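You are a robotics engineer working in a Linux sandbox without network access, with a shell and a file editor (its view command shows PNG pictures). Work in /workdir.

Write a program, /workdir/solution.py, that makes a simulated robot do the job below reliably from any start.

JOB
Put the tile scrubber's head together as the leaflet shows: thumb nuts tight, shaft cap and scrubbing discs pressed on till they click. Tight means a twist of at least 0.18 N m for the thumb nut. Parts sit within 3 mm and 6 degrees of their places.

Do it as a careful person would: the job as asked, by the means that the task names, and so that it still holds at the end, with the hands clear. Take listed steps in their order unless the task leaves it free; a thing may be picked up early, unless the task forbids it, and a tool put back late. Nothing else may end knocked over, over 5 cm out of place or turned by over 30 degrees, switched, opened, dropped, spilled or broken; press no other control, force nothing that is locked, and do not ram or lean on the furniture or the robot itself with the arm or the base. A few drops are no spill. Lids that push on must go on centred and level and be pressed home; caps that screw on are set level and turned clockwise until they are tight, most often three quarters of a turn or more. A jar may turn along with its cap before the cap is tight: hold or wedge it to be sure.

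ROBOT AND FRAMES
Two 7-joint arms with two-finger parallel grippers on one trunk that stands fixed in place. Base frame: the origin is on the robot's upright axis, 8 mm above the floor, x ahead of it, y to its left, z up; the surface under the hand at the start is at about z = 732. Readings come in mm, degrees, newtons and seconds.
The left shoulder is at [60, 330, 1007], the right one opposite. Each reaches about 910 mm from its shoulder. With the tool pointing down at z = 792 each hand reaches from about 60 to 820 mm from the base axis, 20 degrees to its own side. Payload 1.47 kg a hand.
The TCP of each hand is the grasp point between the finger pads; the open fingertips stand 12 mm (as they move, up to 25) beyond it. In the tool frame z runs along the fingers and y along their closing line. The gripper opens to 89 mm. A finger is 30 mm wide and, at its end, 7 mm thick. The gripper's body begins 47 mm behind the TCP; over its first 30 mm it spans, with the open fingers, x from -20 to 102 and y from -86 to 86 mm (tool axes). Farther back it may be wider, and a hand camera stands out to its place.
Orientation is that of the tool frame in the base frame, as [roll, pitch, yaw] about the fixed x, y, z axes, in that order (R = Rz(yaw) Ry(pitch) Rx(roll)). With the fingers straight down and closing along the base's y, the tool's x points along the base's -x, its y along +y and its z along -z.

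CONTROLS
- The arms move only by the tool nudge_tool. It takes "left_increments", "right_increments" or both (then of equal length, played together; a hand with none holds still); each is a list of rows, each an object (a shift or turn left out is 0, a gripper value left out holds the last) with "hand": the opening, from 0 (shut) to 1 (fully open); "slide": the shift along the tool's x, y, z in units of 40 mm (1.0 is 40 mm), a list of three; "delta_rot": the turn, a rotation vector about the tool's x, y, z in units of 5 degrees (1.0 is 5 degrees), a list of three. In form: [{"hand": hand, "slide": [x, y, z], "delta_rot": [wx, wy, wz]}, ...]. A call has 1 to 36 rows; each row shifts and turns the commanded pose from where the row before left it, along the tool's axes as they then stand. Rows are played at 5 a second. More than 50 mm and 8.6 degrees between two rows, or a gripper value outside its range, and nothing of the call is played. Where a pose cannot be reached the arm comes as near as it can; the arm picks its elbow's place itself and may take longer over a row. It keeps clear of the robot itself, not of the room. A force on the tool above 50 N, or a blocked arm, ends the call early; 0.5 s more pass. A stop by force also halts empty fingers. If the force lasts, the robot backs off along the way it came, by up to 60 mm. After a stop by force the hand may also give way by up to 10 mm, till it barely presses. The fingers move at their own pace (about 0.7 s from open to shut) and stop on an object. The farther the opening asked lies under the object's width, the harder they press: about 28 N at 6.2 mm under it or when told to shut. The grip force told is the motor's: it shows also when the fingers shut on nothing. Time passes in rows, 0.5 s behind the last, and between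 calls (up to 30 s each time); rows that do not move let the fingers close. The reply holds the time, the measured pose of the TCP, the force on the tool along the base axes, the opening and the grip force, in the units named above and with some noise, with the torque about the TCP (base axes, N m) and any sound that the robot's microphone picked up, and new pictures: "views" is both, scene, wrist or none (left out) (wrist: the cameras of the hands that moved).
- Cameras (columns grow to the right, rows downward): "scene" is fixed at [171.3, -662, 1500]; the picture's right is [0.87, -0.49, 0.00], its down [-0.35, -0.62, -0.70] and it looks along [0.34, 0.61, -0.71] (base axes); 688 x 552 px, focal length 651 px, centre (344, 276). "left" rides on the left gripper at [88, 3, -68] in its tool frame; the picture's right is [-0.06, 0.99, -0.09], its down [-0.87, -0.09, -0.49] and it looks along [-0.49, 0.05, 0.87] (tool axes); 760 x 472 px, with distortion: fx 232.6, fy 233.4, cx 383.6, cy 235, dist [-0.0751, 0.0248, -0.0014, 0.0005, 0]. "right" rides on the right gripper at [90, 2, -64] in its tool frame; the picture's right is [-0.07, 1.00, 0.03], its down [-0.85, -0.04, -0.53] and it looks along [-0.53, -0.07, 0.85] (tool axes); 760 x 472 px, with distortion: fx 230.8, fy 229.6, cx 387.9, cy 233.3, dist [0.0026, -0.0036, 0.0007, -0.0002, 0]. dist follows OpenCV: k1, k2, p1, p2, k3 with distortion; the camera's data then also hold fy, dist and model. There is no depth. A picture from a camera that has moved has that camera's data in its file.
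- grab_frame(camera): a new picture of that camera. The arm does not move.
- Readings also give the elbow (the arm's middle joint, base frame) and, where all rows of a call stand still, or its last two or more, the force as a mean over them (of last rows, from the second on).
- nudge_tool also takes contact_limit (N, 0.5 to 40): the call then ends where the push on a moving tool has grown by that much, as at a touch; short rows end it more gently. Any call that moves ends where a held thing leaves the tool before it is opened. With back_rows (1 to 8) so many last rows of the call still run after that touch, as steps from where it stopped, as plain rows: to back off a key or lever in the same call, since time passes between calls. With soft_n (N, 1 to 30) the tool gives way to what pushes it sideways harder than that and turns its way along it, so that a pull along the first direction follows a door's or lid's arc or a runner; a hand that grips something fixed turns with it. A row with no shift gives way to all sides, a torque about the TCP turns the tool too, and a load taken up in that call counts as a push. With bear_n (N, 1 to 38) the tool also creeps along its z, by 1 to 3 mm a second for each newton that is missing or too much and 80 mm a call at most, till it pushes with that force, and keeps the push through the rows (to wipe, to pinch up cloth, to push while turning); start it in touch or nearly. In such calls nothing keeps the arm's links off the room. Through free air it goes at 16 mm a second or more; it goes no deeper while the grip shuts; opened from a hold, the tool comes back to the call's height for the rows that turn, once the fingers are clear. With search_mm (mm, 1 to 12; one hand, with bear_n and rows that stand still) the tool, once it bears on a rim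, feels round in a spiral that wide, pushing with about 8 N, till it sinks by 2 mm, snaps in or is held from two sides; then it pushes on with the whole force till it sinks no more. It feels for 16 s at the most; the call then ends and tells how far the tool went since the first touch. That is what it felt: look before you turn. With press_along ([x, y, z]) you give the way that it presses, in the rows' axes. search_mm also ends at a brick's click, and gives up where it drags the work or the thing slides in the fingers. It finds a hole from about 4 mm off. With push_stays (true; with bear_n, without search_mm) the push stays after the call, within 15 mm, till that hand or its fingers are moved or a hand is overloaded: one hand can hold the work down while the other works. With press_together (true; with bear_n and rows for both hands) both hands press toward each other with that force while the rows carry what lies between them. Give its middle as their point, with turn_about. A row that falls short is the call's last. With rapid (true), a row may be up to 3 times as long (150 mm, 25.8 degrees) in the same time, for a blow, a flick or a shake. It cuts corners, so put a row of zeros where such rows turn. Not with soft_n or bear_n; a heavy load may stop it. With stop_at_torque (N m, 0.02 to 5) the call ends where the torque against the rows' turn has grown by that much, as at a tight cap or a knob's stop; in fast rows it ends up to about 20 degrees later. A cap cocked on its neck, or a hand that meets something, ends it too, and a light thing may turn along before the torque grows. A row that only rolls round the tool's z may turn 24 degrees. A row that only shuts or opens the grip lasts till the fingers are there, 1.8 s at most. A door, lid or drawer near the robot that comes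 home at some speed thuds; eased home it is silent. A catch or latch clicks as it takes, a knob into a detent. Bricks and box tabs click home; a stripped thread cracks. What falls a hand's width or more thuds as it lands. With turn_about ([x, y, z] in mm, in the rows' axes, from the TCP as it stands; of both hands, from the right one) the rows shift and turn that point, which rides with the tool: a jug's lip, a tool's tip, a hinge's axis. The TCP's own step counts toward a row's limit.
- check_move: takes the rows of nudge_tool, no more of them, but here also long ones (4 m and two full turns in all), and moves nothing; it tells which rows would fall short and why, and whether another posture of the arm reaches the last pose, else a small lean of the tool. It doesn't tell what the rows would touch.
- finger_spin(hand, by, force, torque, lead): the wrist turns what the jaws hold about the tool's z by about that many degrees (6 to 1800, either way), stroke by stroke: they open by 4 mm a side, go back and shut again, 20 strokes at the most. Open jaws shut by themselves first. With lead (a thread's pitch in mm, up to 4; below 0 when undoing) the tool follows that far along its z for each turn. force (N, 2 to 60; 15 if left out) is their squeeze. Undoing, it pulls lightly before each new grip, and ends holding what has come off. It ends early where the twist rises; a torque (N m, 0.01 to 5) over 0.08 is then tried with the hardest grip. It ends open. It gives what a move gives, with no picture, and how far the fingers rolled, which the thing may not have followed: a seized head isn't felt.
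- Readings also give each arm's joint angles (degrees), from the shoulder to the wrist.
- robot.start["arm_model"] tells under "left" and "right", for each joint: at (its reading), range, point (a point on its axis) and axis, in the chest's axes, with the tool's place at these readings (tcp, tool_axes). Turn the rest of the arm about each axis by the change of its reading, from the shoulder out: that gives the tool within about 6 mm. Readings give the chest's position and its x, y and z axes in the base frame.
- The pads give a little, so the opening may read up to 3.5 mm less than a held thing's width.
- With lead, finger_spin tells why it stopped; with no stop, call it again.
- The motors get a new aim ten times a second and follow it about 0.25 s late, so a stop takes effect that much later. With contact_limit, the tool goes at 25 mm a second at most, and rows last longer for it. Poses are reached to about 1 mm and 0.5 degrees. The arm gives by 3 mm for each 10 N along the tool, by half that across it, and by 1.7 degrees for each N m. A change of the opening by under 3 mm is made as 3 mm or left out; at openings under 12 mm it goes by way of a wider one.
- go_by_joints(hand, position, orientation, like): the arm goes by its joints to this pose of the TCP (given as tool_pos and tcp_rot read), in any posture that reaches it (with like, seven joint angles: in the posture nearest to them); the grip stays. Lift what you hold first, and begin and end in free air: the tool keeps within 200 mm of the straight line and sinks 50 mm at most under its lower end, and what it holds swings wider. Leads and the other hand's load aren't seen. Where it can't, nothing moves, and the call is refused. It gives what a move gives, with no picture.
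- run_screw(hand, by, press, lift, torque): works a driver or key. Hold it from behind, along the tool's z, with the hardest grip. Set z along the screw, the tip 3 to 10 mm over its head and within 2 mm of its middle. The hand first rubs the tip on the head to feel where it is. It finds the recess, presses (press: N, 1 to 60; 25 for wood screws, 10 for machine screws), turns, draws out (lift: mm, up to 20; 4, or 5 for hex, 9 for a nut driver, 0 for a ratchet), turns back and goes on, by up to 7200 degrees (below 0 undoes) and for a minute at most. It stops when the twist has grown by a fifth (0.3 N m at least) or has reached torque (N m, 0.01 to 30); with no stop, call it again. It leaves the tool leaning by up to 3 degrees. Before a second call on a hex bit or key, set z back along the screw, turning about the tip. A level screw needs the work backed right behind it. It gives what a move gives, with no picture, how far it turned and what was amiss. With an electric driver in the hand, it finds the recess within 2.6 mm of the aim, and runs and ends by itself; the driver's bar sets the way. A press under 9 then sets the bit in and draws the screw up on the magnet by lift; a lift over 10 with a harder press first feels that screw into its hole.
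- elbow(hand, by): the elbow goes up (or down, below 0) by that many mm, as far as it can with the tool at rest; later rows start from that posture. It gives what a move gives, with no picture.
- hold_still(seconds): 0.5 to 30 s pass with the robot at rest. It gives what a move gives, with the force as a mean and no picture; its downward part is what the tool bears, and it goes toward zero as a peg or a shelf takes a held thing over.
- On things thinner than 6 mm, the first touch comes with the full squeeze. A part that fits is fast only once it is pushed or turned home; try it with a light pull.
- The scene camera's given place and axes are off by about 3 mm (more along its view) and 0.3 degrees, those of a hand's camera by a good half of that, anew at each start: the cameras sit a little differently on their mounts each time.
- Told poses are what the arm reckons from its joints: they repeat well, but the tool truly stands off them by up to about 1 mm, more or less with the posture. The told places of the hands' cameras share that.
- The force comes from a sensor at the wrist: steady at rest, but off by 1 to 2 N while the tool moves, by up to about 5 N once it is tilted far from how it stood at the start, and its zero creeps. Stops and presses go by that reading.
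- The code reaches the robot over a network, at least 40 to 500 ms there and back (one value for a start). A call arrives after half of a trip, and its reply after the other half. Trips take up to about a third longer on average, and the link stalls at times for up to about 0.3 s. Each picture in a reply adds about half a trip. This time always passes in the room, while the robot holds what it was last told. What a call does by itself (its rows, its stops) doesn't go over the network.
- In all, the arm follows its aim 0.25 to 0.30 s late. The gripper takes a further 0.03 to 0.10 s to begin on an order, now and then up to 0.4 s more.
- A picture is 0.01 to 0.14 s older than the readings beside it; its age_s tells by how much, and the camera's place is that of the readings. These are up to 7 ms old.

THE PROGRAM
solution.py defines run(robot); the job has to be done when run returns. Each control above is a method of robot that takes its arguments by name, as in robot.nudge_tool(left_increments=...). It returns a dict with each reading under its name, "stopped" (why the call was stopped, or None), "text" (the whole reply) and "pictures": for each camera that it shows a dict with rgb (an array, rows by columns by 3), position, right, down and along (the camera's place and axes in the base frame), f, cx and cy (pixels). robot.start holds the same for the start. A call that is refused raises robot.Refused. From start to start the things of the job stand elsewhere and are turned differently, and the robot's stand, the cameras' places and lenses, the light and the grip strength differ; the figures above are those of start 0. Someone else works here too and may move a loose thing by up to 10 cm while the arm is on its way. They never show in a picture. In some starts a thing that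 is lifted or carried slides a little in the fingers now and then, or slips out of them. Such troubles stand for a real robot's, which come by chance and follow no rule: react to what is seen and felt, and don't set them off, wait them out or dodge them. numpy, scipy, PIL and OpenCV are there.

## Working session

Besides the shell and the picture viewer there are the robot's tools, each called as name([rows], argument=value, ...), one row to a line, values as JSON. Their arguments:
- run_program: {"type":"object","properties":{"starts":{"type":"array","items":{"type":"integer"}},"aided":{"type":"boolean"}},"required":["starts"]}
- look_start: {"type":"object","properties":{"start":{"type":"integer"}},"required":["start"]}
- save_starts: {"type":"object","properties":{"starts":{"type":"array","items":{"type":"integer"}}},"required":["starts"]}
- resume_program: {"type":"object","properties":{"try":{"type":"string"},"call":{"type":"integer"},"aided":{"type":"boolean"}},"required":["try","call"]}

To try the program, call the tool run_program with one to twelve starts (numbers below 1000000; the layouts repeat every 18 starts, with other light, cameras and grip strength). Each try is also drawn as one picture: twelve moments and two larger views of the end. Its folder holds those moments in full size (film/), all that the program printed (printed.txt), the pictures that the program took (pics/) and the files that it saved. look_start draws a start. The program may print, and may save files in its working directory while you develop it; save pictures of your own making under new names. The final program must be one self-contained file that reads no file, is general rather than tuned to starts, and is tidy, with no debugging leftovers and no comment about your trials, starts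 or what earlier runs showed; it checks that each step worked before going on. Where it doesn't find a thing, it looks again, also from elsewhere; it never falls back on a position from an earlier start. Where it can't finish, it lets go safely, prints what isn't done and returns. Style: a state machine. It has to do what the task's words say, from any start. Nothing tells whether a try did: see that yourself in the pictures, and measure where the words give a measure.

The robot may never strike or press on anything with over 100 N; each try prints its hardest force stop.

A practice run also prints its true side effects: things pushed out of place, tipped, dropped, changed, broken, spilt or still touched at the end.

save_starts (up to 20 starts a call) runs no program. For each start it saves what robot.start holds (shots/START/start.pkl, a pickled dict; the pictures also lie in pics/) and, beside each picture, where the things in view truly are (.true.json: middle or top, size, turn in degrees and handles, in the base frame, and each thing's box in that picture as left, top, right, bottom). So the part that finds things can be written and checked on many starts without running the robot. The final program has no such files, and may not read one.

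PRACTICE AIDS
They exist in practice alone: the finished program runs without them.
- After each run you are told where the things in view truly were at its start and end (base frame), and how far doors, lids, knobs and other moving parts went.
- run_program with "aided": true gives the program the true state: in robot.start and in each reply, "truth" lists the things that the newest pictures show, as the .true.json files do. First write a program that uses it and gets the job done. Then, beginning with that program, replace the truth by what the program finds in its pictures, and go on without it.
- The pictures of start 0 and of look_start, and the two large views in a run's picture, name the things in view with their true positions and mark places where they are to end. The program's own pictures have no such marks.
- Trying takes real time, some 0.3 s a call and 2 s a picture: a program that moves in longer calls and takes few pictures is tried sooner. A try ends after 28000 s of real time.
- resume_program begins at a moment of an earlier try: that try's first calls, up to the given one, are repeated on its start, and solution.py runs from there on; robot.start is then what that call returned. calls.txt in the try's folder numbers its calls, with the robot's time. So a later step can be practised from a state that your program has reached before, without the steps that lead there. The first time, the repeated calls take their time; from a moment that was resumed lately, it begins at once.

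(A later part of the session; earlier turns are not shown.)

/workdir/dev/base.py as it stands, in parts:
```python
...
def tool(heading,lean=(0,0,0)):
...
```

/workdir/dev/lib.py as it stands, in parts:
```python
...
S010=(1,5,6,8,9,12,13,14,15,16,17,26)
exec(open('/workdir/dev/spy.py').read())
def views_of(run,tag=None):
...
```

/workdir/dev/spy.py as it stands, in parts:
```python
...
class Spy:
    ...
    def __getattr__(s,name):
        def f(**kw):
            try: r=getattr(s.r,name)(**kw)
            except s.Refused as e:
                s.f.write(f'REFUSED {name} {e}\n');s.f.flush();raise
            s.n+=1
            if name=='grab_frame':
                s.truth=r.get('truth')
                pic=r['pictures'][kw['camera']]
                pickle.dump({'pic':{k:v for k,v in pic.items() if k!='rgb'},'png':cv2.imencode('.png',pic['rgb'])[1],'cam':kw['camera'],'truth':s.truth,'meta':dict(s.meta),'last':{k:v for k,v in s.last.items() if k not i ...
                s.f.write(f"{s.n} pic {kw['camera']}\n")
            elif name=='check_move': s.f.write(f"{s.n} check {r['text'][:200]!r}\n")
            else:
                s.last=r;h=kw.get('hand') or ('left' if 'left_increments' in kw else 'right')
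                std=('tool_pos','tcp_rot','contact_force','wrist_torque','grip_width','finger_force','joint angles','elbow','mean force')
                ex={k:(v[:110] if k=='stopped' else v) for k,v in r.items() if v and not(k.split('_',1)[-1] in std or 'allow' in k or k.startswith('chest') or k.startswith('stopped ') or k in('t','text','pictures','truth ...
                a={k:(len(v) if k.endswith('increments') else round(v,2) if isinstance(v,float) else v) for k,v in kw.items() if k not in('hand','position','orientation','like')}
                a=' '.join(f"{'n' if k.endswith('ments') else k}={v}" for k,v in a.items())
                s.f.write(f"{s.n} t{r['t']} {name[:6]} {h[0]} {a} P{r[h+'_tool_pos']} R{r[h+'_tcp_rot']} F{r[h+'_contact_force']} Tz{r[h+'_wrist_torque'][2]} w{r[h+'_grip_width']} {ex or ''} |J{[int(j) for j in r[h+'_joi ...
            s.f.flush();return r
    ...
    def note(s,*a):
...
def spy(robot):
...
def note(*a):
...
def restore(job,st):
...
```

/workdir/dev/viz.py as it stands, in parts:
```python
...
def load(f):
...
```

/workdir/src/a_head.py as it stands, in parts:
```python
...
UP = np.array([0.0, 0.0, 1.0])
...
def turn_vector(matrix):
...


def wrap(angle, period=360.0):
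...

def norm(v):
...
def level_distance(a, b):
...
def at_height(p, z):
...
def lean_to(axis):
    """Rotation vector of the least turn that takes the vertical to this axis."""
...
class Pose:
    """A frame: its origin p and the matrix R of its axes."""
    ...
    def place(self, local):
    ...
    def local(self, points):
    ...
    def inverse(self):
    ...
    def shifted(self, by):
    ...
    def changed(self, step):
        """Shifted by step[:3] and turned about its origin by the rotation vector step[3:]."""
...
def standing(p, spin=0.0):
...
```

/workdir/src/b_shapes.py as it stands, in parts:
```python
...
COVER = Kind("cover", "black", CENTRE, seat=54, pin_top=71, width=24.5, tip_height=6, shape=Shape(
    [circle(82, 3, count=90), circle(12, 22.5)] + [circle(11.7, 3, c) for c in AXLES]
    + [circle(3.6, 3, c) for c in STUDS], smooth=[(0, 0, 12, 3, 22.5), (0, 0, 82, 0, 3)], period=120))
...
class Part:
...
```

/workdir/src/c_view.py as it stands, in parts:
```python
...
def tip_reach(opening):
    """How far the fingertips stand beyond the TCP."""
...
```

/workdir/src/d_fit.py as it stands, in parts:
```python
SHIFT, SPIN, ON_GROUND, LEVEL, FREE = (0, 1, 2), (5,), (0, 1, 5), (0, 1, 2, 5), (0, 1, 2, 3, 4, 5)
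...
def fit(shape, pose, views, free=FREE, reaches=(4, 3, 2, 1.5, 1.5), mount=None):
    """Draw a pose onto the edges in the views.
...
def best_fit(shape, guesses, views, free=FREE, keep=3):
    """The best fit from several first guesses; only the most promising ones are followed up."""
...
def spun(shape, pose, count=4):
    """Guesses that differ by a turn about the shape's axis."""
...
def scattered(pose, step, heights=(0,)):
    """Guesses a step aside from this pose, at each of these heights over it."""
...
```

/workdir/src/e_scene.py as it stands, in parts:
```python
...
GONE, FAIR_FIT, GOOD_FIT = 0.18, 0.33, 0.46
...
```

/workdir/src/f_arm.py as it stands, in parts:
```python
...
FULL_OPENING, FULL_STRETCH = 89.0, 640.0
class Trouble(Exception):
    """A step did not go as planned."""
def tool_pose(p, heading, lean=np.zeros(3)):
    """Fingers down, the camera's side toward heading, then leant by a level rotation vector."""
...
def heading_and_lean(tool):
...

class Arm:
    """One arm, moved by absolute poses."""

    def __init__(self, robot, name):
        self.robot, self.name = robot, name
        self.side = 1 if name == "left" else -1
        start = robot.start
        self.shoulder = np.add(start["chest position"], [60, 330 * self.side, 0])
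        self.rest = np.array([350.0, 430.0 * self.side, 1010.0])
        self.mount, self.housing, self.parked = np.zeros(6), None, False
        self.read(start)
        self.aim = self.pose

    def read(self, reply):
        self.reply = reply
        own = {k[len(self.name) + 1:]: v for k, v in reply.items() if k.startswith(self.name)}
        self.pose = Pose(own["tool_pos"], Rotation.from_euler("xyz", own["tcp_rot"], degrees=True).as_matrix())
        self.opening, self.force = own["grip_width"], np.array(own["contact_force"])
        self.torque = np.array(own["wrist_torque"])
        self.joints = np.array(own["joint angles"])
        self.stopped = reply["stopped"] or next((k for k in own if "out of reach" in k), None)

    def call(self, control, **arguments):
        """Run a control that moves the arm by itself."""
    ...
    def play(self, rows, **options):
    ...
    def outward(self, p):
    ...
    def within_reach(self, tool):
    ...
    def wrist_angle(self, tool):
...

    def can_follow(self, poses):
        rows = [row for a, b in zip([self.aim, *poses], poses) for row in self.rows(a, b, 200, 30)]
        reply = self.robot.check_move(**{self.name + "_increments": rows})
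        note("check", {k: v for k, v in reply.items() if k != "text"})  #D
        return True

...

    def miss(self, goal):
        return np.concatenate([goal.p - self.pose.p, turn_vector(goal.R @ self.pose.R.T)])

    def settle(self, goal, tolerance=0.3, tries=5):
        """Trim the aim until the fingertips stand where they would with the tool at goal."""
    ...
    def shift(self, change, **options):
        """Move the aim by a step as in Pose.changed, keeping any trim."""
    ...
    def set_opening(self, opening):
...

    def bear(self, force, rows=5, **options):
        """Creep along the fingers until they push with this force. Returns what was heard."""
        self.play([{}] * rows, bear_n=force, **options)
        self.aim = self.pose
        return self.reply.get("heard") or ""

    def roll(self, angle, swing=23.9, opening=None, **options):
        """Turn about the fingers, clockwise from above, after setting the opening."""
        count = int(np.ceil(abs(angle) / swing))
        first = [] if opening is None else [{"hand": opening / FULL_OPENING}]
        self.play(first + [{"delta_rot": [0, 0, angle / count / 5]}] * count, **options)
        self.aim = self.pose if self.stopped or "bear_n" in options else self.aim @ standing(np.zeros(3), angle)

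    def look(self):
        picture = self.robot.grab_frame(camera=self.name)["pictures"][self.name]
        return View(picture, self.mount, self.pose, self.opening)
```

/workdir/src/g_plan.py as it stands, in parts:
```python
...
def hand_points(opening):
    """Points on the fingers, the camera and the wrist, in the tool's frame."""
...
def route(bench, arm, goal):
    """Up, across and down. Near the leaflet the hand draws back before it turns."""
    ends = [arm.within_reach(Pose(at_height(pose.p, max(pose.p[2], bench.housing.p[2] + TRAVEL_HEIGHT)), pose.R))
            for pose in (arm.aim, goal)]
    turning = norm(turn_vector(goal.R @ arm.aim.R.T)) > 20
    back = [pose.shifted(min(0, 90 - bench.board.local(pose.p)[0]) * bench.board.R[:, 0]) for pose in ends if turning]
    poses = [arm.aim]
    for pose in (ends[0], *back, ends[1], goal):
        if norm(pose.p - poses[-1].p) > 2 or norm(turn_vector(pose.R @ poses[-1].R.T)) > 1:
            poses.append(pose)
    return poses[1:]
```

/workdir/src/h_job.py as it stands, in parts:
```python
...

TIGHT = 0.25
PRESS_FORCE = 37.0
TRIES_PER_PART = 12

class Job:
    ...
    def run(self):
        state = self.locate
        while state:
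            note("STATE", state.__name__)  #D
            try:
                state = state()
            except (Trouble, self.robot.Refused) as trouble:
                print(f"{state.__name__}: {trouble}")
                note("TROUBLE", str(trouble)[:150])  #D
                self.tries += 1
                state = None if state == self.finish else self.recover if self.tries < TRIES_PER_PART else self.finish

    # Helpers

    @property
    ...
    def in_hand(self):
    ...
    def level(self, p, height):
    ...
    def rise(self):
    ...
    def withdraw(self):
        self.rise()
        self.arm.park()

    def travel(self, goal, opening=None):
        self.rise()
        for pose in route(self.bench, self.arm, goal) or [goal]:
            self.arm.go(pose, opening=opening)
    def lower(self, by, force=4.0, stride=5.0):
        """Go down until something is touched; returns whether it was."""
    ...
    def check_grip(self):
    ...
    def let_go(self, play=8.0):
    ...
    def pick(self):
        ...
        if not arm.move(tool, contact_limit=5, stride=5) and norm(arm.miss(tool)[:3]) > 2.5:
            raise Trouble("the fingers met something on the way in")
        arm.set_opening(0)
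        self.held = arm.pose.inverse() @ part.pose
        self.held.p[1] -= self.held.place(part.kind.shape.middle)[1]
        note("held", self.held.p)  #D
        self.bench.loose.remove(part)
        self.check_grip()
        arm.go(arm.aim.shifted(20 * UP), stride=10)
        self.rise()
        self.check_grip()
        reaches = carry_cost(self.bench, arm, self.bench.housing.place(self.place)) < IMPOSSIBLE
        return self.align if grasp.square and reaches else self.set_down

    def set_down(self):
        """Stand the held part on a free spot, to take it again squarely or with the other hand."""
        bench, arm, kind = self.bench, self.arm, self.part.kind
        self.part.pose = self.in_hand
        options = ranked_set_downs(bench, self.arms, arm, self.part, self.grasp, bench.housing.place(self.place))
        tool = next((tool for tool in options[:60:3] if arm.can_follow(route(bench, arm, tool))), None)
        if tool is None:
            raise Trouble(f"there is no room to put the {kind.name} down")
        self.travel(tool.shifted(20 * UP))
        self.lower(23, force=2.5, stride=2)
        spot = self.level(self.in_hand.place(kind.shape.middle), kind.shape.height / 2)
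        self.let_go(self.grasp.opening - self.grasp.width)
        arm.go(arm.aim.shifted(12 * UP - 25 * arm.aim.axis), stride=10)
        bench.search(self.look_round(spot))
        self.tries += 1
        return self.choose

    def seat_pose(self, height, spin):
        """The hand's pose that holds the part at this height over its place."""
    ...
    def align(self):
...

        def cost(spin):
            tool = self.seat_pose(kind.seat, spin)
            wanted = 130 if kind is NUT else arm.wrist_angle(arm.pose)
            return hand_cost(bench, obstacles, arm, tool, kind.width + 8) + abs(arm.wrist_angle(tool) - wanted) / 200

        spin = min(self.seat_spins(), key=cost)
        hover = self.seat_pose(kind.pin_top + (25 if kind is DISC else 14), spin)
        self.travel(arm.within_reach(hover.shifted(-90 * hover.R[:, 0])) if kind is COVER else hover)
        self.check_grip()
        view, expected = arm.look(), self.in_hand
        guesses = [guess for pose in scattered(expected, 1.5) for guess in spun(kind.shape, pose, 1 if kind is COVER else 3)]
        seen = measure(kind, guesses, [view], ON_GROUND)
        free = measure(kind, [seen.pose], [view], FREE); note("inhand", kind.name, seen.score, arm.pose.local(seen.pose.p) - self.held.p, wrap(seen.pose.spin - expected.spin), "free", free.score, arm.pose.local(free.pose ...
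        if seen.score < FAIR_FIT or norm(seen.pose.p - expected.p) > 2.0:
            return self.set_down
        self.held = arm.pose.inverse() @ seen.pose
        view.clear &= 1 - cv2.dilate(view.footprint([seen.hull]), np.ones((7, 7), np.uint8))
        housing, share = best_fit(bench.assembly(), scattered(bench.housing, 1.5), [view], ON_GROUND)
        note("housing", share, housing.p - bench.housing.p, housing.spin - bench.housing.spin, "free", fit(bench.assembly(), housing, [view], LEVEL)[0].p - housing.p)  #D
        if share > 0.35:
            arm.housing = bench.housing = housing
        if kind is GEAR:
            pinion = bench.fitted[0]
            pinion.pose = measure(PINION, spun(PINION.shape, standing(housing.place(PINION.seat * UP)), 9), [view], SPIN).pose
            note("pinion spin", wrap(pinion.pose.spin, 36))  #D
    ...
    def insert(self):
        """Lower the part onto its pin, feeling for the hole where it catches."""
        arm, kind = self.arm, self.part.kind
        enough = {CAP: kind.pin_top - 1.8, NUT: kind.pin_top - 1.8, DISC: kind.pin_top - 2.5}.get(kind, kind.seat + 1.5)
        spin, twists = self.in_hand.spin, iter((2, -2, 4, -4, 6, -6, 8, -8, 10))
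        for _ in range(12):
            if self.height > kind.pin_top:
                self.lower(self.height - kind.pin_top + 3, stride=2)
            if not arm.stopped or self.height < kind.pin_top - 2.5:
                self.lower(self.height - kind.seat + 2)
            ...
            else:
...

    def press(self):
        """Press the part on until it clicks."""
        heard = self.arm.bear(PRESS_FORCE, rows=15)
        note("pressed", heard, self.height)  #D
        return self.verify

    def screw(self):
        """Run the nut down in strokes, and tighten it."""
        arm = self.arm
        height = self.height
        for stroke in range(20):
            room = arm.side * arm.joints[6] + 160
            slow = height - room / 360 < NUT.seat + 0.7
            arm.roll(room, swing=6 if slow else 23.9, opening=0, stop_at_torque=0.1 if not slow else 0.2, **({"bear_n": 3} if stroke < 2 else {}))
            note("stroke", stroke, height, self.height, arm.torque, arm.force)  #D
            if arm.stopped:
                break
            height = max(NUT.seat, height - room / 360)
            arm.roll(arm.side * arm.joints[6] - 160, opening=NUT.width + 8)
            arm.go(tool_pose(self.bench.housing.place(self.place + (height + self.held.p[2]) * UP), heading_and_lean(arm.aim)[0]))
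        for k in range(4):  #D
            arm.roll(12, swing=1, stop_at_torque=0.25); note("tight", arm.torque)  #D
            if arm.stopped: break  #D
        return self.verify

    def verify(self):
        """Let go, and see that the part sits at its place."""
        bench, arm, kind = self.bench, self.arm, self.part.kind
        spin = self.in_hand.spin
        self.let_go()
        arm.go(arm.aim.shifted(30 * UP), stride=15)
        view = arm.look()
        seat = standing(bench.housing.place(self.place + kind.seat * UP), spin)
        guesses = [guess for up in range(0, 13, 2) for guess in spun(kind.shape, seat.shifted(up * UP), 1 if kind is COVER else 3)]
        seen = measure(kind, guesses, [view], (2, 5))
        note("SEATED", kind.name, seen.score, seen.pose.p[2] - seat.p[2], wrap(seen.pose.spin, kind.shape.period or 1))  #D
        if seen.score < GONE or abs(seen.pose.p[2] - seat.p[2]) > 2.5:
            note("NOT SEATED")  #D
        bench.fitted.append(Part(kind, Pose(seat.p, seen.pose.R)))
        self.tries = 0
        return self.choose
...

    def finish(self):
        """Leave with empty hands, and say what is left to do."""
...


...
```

```bash
cd /workdir && python3 - <<'E'
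s=open('src/f_arm.py').read()
a=s.index("    def can_follow(self");b=s.index("    def miss(self")
s=s[:a]+'''    def way(self, goals, stride=45.0, swing=8.0):
        """Poses in short steps from the aim through the goals; a long turn goes the way that the wrist allows."""
        poses, wrist = [self.aim], self.side * self.joints[6]
        for start, goal in zip([self.aim, *goals], goals):
            (heading, lean), (end_heading, end_lean) = heading_and_lean(start), heading_and_lean(goal)
            wrist += wrap(self.wrist_angle(start) - wrist) + self.outward(start.p) - self.outward(goal.p)
            sweep = wrap(end_heading - heading)
            if abs(sweep) > 25 or level_distance(start.p, goal.p) > 80:
                sweep = wrap(wrist + sweep) - wrist
            wrist += sweep
            count = np.ceil(max(norm(goal.p - start.p) / stride, (abs(sweep) + norm(end_lean - lean)) / swing, 1) - 0.01)
            poses += [tool_pose(start.p + share * (goal.p - start.p), heading + share * sweep,
                                lean + share * (end_lean - lean)) for share in np.arange(1, count + 1) / count]
        return poses

    def can_follow(self, goals):
        poses = self.way(goals)
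        rows = rows_through([poses[int(k)] for k in np.linspace(0, len(poses) - 1, min(len(poses), 24))])
        return "every row is in reach" in self.robot.check_move(**{self.name + "_increments": rows})["text"]

    def move(self, *goals, opening=None, stride=45.0, **options):
        """Go straight from goal to goal. Returns whether the arm got to the last without a stop."""
        rows = rows_through(self.way(goals, stride))
        if opening is not None:
            rows[0]["hand"] = opening / FULL_OPENING
        for first in range(0, len(rows), 36):
            self.play(rows[first:first + 36], **options)
            if self.stopped:
                break
        miss = self.miss(goals[-1])
        self.aim = self.pose if self.stopped or norm(miss[:3]) > 4 else goals[-1].changed(-0.3 * miss)
        return not self.stopped

    def go(self, *goals, **options):
        if not self.move(*goals, **options):
            raise Trouble(f"the {self.name} arm was stopped: {self.stopped}")

'''+s[b:]
s=s.replace('''class Arm:
''','''def rows_through(poses):
    steps = [a.inverse() @ b for a, b in zip(poses, poses[1:])]
    return [{"slide": (step.p / 40).tolist(), "delta_rot": (turn_vector(step.R) / 5).tolist()} for step in steps]


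class Arm:
''')
s=s.replace("        self.mount, self.housing, self.parked = np.zeros(6), None, False\n","        self.mount, self.housing, self.parked, self.heard = np.zeros(6), None, False, \"\"\n")
s=s.replace('''        self.stopped = reply["stopped"] or''','''        self.heard += str(reply.get("heard") or "")
        self.stopped = reply["stopped"] or''')
a=s.index("    def bear(self");b=s.index("    def look(self")
s=s[:a]+'''    def bear(self, force, rows=5, **options):
        """Creep along the fingers until they push with this force."""
        self.play([{}] * rows, bear_n=force, **options)
        self.aim = self.pose

    def roll(self, angle, rows, **options):
        """Turn about the fingers, clockwise from above."""
        self.play([{"delta_rot": [0, 0, angle / rows / 5]}] * rows, **options)
        self.aim = self.pose

'''+s[b:]
open('src/f_arm.py','w').write(s)

s=open('src/g_plan.py').read()
s=s.replace("    return poses[1:]\n",'''    return poses[1:] or [goal]


def low_route(bench, arm, goal, load):
    """The way for a hand that carries these points: it climbs only as far as the things in its way require."""
    points = np.vstack([hand_points(arm.opening), load])
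    track = arm.way([Pose(at_height(pose.p, arm.aim.p[2]), pose.R) for pose in route(bench, arm, goal)], stride=22)
    obstacles = np.vstack([bench.obstacles(), [0, 0, np.inf, bench.housing.p[2] + 8]])
    lifts = []
    for pose in track:
        placed = pose.place(points)
        near = level_distance(placed[:, None], obstacles) < obstacles[:, 2] + 10
        lifts.append(max(0, np.max((obstacles[:, 3] + 8 - placed[:, 2:])[near])))
    lifts = np.maximum.accumulate([*lifts, goal.p[2] - arm.aim.p[2]])[1:]
    return [arm.within_reach(pose.shifted(lift * UP)) for pose, lift in zip(track, lifts)] + [goal]
''')
open('src/g_plan.py','w').write(s)

s=open('src/h_job.py').read()
s=s.replace("TIGHT = 0.25\nPRESS_FORCE = 37.0","TIGHT = 0.27\nPRESS_FORCE = 38.0")
s=s.replace('''                state = None if state == self.finish else self.recover if self.tries < TRIES_PER_PART else self.finish
''','''                state = None if state == self.finish else self.recover
            if state and self.tries >= TRIES_PER_PART:
                state = self.finish
''')
s=s.replace('''        self.rise()
        for pose in route(self.bench, self.arm, goal) or [goal]:
            self.arm.go(pose, opening=opening)
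''','''        self.rise()
        self.arm.go(*route(self.bench, self.arm, goal), opening=opening)

    def way_with_load(self, goal):
        return low_route(self.bench, self.arm, goal, self.held.place(self.part.kind.shape.hull))
''')
s=s.replace('''        arm.go(arm.aim.shifted(20 * UP), stride=10)
        self.rise()
''','''        arm.go(arm.aim.shifted(16 * UP), stride=8)
''')
s=s.replace('''        tool = next((tool for tool in options[:60:3] if arm.can_follow(route(bench, arm, tool))), None)
        if tool is None:
            raise Trouble(f"there is no room to put the {kind.name} down")
        self.travel(tool.shifted(20 * UP))
        self.lower(23, force=2.5, stride=2)
''','''        ways = (self.way_with_load(tool.shifted(14 * UP)) for tool in options[:60:3])
        way = next(filter(arm.can_follow, ways), None)
        if way is None:
            raise Trouble(f"there is no room to put the {kind.name} down")
        arm.go(*way)
        self.lower(17, force=2.5, stride=2)
''')
a=s.index("        self.travel(arm.within_reach(hover");b=s.index("        view.clear &= 1 -")
s=s[:a]+'''        arm.go(*self.way_with_load(arm.within_reach(hover.shifted(-90 * hover.R[:, 0])) if kind is COVER else hover))
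        self.check_grip()
        view, expected = arm.look(), self.in_hand
        guesses = [guess for pose in scattered(expected, 1.5) for guess in spun(kind.shape, pose, 1 if kind is COVER else 3)]
        seen = Part(kind, *best_fit(kind.shape, guesses, [view], ON_GROUND))
        free = Part(kind, *fit(kind.shape, seen.pose, [view], FREE)); note("inhand", kind.name, seen.score, arm.pose.local(seen.pose.p) - self.held.p, wrap(seen.pose.spin - expected.spin), "free", free.score, arm.pose.local(free.pose.p) - self.held.p, lean_to(free.pose.axis) @ arm.pose.R)  #D
        if seen.score < GOOD_FIT or norm(seen.pose.p - expected.p) > 2.0:
            return self.set_down
        self.held = arm.pose.inverse() @ seen.pose
'''+s[b:]
s=s.replace('''        spin, twists = self.in_hand.spin, iter(''','''        arm.heard = ""
        spin, twists = self.in_hand.spin, iter(''')
a=s.index("    def press(self");b=s.index("    def finish(self")
s=s[:a]+'''    def press(self):
        """Let go, and press the part home with the shut fingers until it clicks."""
        bench, arm, kind = self.bench, self.arm, self.part.kind
        top = self.height + kind.shape.height
        self.let_go()
        above = Pose(bench.housing.place(self.place + (top + 6 + tip_reach(0)) * UP), arm.aim.R)
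        arm.go(above, stride=10)
        arm.set_opening(0)
        arm.settle(above, tolerance=0.6)
        self.lower(20, force=3, stride=2)
        note("touch", arm.pose.p[2] - tip_reach(0) - bench.housing.p[2], top)  #D
        for force in (12, 20, 26, 32, PRESS_FORCE, PRESS_FORCE):
            arm.bear(force, soft_n=4)
            if "snap" in arm.heard:
                break
        note("pressed", arm.heard, force, arm.pose.p[2] - tip_reach(0) - bench.housing.p[2])  #D
        arm.shift(36 * UP, stride=6)
        return self.verify

    def screw(self):
        """Start the nut under a light push, run it down and tighten it."""
        arm = self.arm
        arm.roll(arm.side * arm.joints[6] + 140, rows=14, bear_n=3, stop_at_torque=0.1)
        for _ in range(6):
            arm.call("finger_spin", by=720, lead=1.0, torque=TIGHT)
            note("spun", self.height)  #D
            if arm.reply["fingers rolled"] < 719:
                break
        arm.set_opening(0)
        for k in range(4):
            arm.roll(6, rows=6, stop_at_torque=TIGHT - abs(arm.torque[2]) + 0.02)
            note("tight", arm.torque)  #D
            if arm.stopped or arm.torque[2] > TIGHT - 0.02:
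                break
        self.let_go()
        return self.verify

    def verify(self):
        """Let go, and see that the part sits at its place."""
        bench, arm, kind = self.bench, self.arm, self.part.kind
        seat = standing(bench.housing.place(self.place + kind.seat * UP), self.in_hand.spin if self.held else 0)
        if self.held:
            self.let_go()
        arm.go(Pose(self.level(arm.aim.p, max(kind.seat + kind.shape.height, 71) + 32), arm.aim.R), stride=15)
        arm.set_opening(70)
        view = arm.look()
        guesses = [guess for up in range(0, 13, 2) for guess in spun(kind.shape, seat.shifted(up * UP), 1 if kind is COVER else 3)]
        seen = Part(kind, *best_fit(kind.shape, guesses, [view], (2, 5)))
        note("SEATED", kind.name, seen.score, seen.pose.p[2] - seat.p[2], wrap(seen.pose.spin, kind.shape.period or 1))  #D
        if seen.score < GONE or abs(seen.pose.p[2] - seat.p[2]) > 2.5:
            note("NOT SEATED")  #D
        bench.fitted.append(Part(kind, Pose(seat.p, seen.pose.R)))
        self.tries = 0
        return self.choose

    def recover(self):
        """Put down whatever is in the hand, and get clear."""
        arm = self.arm
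        if not self.bench or not all(arm.housing for arm in self.arms):
            return self.locate
        if self.held and 5 < arm.opening < self.grasp.width + 4 and self.height > 12:
            return self.set_down
        if self.held:
            self.let_go(12)
        self.rise()
        return self.choose

'''+s[b:]
open('src/h_job.py','w').write(s)
s=open('dev/spy.py').read()
s=s.replace("v[:110] if k=='stopped'","v[:220] if k=='stopped'").replace("r['text'][:200]","r['text'][:400]")
open('dev/spy.py','w').write(s)
E
dev/mk; cat > dev/t3.py <<'E'
exec(open('dev/lib.py').read())
def fake_job(run,n):
    f=sorted(glob.glob(f'runs/{run}/s{n:04d}_*.pkl'))[-1];st=pickle.load(open(f,'rb'))
    class R: start=pickle.load(open('shots/0/start.pkl','rb'));Refused=KeyError
    j=Job(R);restore(j,st);a=j.arm;a.pose=a.aim;a.joints[6]=a.side*a.wrist_angle(a.aim);a.opening=j.grasp.width
    return j
for n in (49,102,862,888):
    j=fake_job('011_start4',n);k=j.part.kind
    t=time.time();w=j.way_with_load(j.seat_pose(k.pin_top+14,j.in_hand.spin+100));print(k.name,time.time()-t,len(w),len(j.arm.way(w)))
    print([(int(level_distance(p.p,j.bench.housing.p)),int((p@j.held).p[2]-j.bench.housing.p[2])) for p in w])
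E
python3 dev/t3.py; sed -n '/^def fake_job/,/return j/p' dev/t3.py >> dev/lib.py
```

```text
1453 solution.py
pinion 0.01700901985168457 17 18
[(306, 101), (284, 101), (262, 101), (240, 101), (218, 101), (197, 101), (175, 101), (153, 101), (131, 101), (109, 101), (87, 101), (66, 101), (44, 101), (22, 101), (0, 101), (0, 101), (0, 81)]
bush 0.03149676322937012 36 37
[(278, 106), (271, 106), (264, 106), (256, 106), (249, 106), (242, 106), (235, 106), (228, 106), (220, 106), (213, 106), (206, 106), (199, 106), (192, 106), (184, 106), (177, 106), (170, 106), (163, 106), (156, 106), (149, 106), (141, 106), (134, 106), (127, 106), (120, 106), (113, 106), (105, 106), (98, 106), (91, 106), (84, 106), (77, 106), (70, 106), (63, 106), (56, 106), (48, 106), (41, 106), (41, 106), (41, 74)]
cover 0.021752357482910156 16 17
[(274, 108), (253, 108), (232, 108), (210, 108), (189, 108), (168, 108), (147, 108), (126, 108), (105, 108), (84, 108), (63, 108), (42, 108), (21, 108), (0, 108), (0, 108), (0, 84)]
thumb nut 0.015011310577392578 19 20
[(367, 110), (346, 110), (325, 110), (305, 110), (284, 110), (263, 110), (243, 110), (222, 110), (202, 110), (182, 110), (162, 110), (143, 110), (124, 110), (106, 110), (89, 110), (74, 110), (63, 110), (63, 110), (63, 84)]
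```

```bash
cd /workdir && cat > dev/t3.py <<'E'
exec(open('dev/lib.py').read())
for n in (49,102,862,888):
    j=fake_job('011_start4',n);k=j.part.kind;j.arm.aim=j.arm.pose=j.arm.aim.shifted(-(j.height-16)*UP)
    t=time.time();w=j.way_with_load(j.seat_pose(k.pin_top+14,j.in_hand.spin-30));print(k.name,time.time()-t,len(w),len(j.arm.way(w)))
    print([(int(level_distance(p.p,j.bench.housing.p)),int((p@j.held).p[2]-j.bench.housing.p[2])) for p in w])
E
python3 dev/t3.py
```

```text
pinion 0.018843412399291992 18 20
[(306, 16), (306, 16), (284, 16), (262, 16), (240, 16), (218, 16), (196, 16), (174, 16), (152, 19), (130, 62), (109, 62), (87, 67), (65, 67), (43, 74), (21, 74), (0, 74), (0, 81), (0, 81)]
bush 0.014902114868164062 15 16
[(278, 16), (278, 16), (256, 16), (235, 16), (213, 16), (192, 20), (170, 20), (149, 24), (127, 61), (105, 62), (84, 66), (63, 66), (41, 67), (41, 74), (41, 74)]
cover 0.02272963523864746 17 19
[(274, 16), (274, 16), (253, 16), (231, 16), (210, 16), (189, 61), (168, 77), (147, 77), (126, 77), (105, 77), (84, 77), (62, 77), (41, 77), (20, 77), (0, 77), (0, 85), (0, 84)]
thumb nut 0.0194242000579834 20 21
[(367, 16), (367, 16), (346, 16), (326, 16), (305, 16), (284, 16), (263, 16), (243, 16), (222, 16), (202, 16), (182, 16), (162, 16), (143, 39), (124, 60), (106, 65), (89, 72), (74, 78), (63, 78), (63, 84), (63, 84)]
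```

```bash
cd /workdir && python3 - <<'E'
s=open('src/g_plan.py').read()
s=s.replace('''goal.p[2] - arm.aim.p[2]])[1:]
''','''goal.p[2] - arm.aim.p[2]])[1:]
    lifts = [np.max(lifts[k:] - 20 * np.arange(len(lifts) - k)) for k in range(len(lifts))]
''')
open('src/g_plan.py','w').write(s)
E
python3 dev/t3.py | head -2; sed -i 's/^TRIES_PER_PART = 12/TRIES_PER_PART = 7/' src/h_job.py; dev/mk
```

```text
pinion 0.021854877471923828 18 19
[(306, 16), (306, 16), (284, 16), (262, 16), (240, 16), (218, 16), (196, 16), (174, 22), (152, 42), (130, 62), (109, 62), (87, 67), (65, 67), (43, 74), (21, 74), (0, 74), (0, 81), (0, 81)]
1454 solution.py
```

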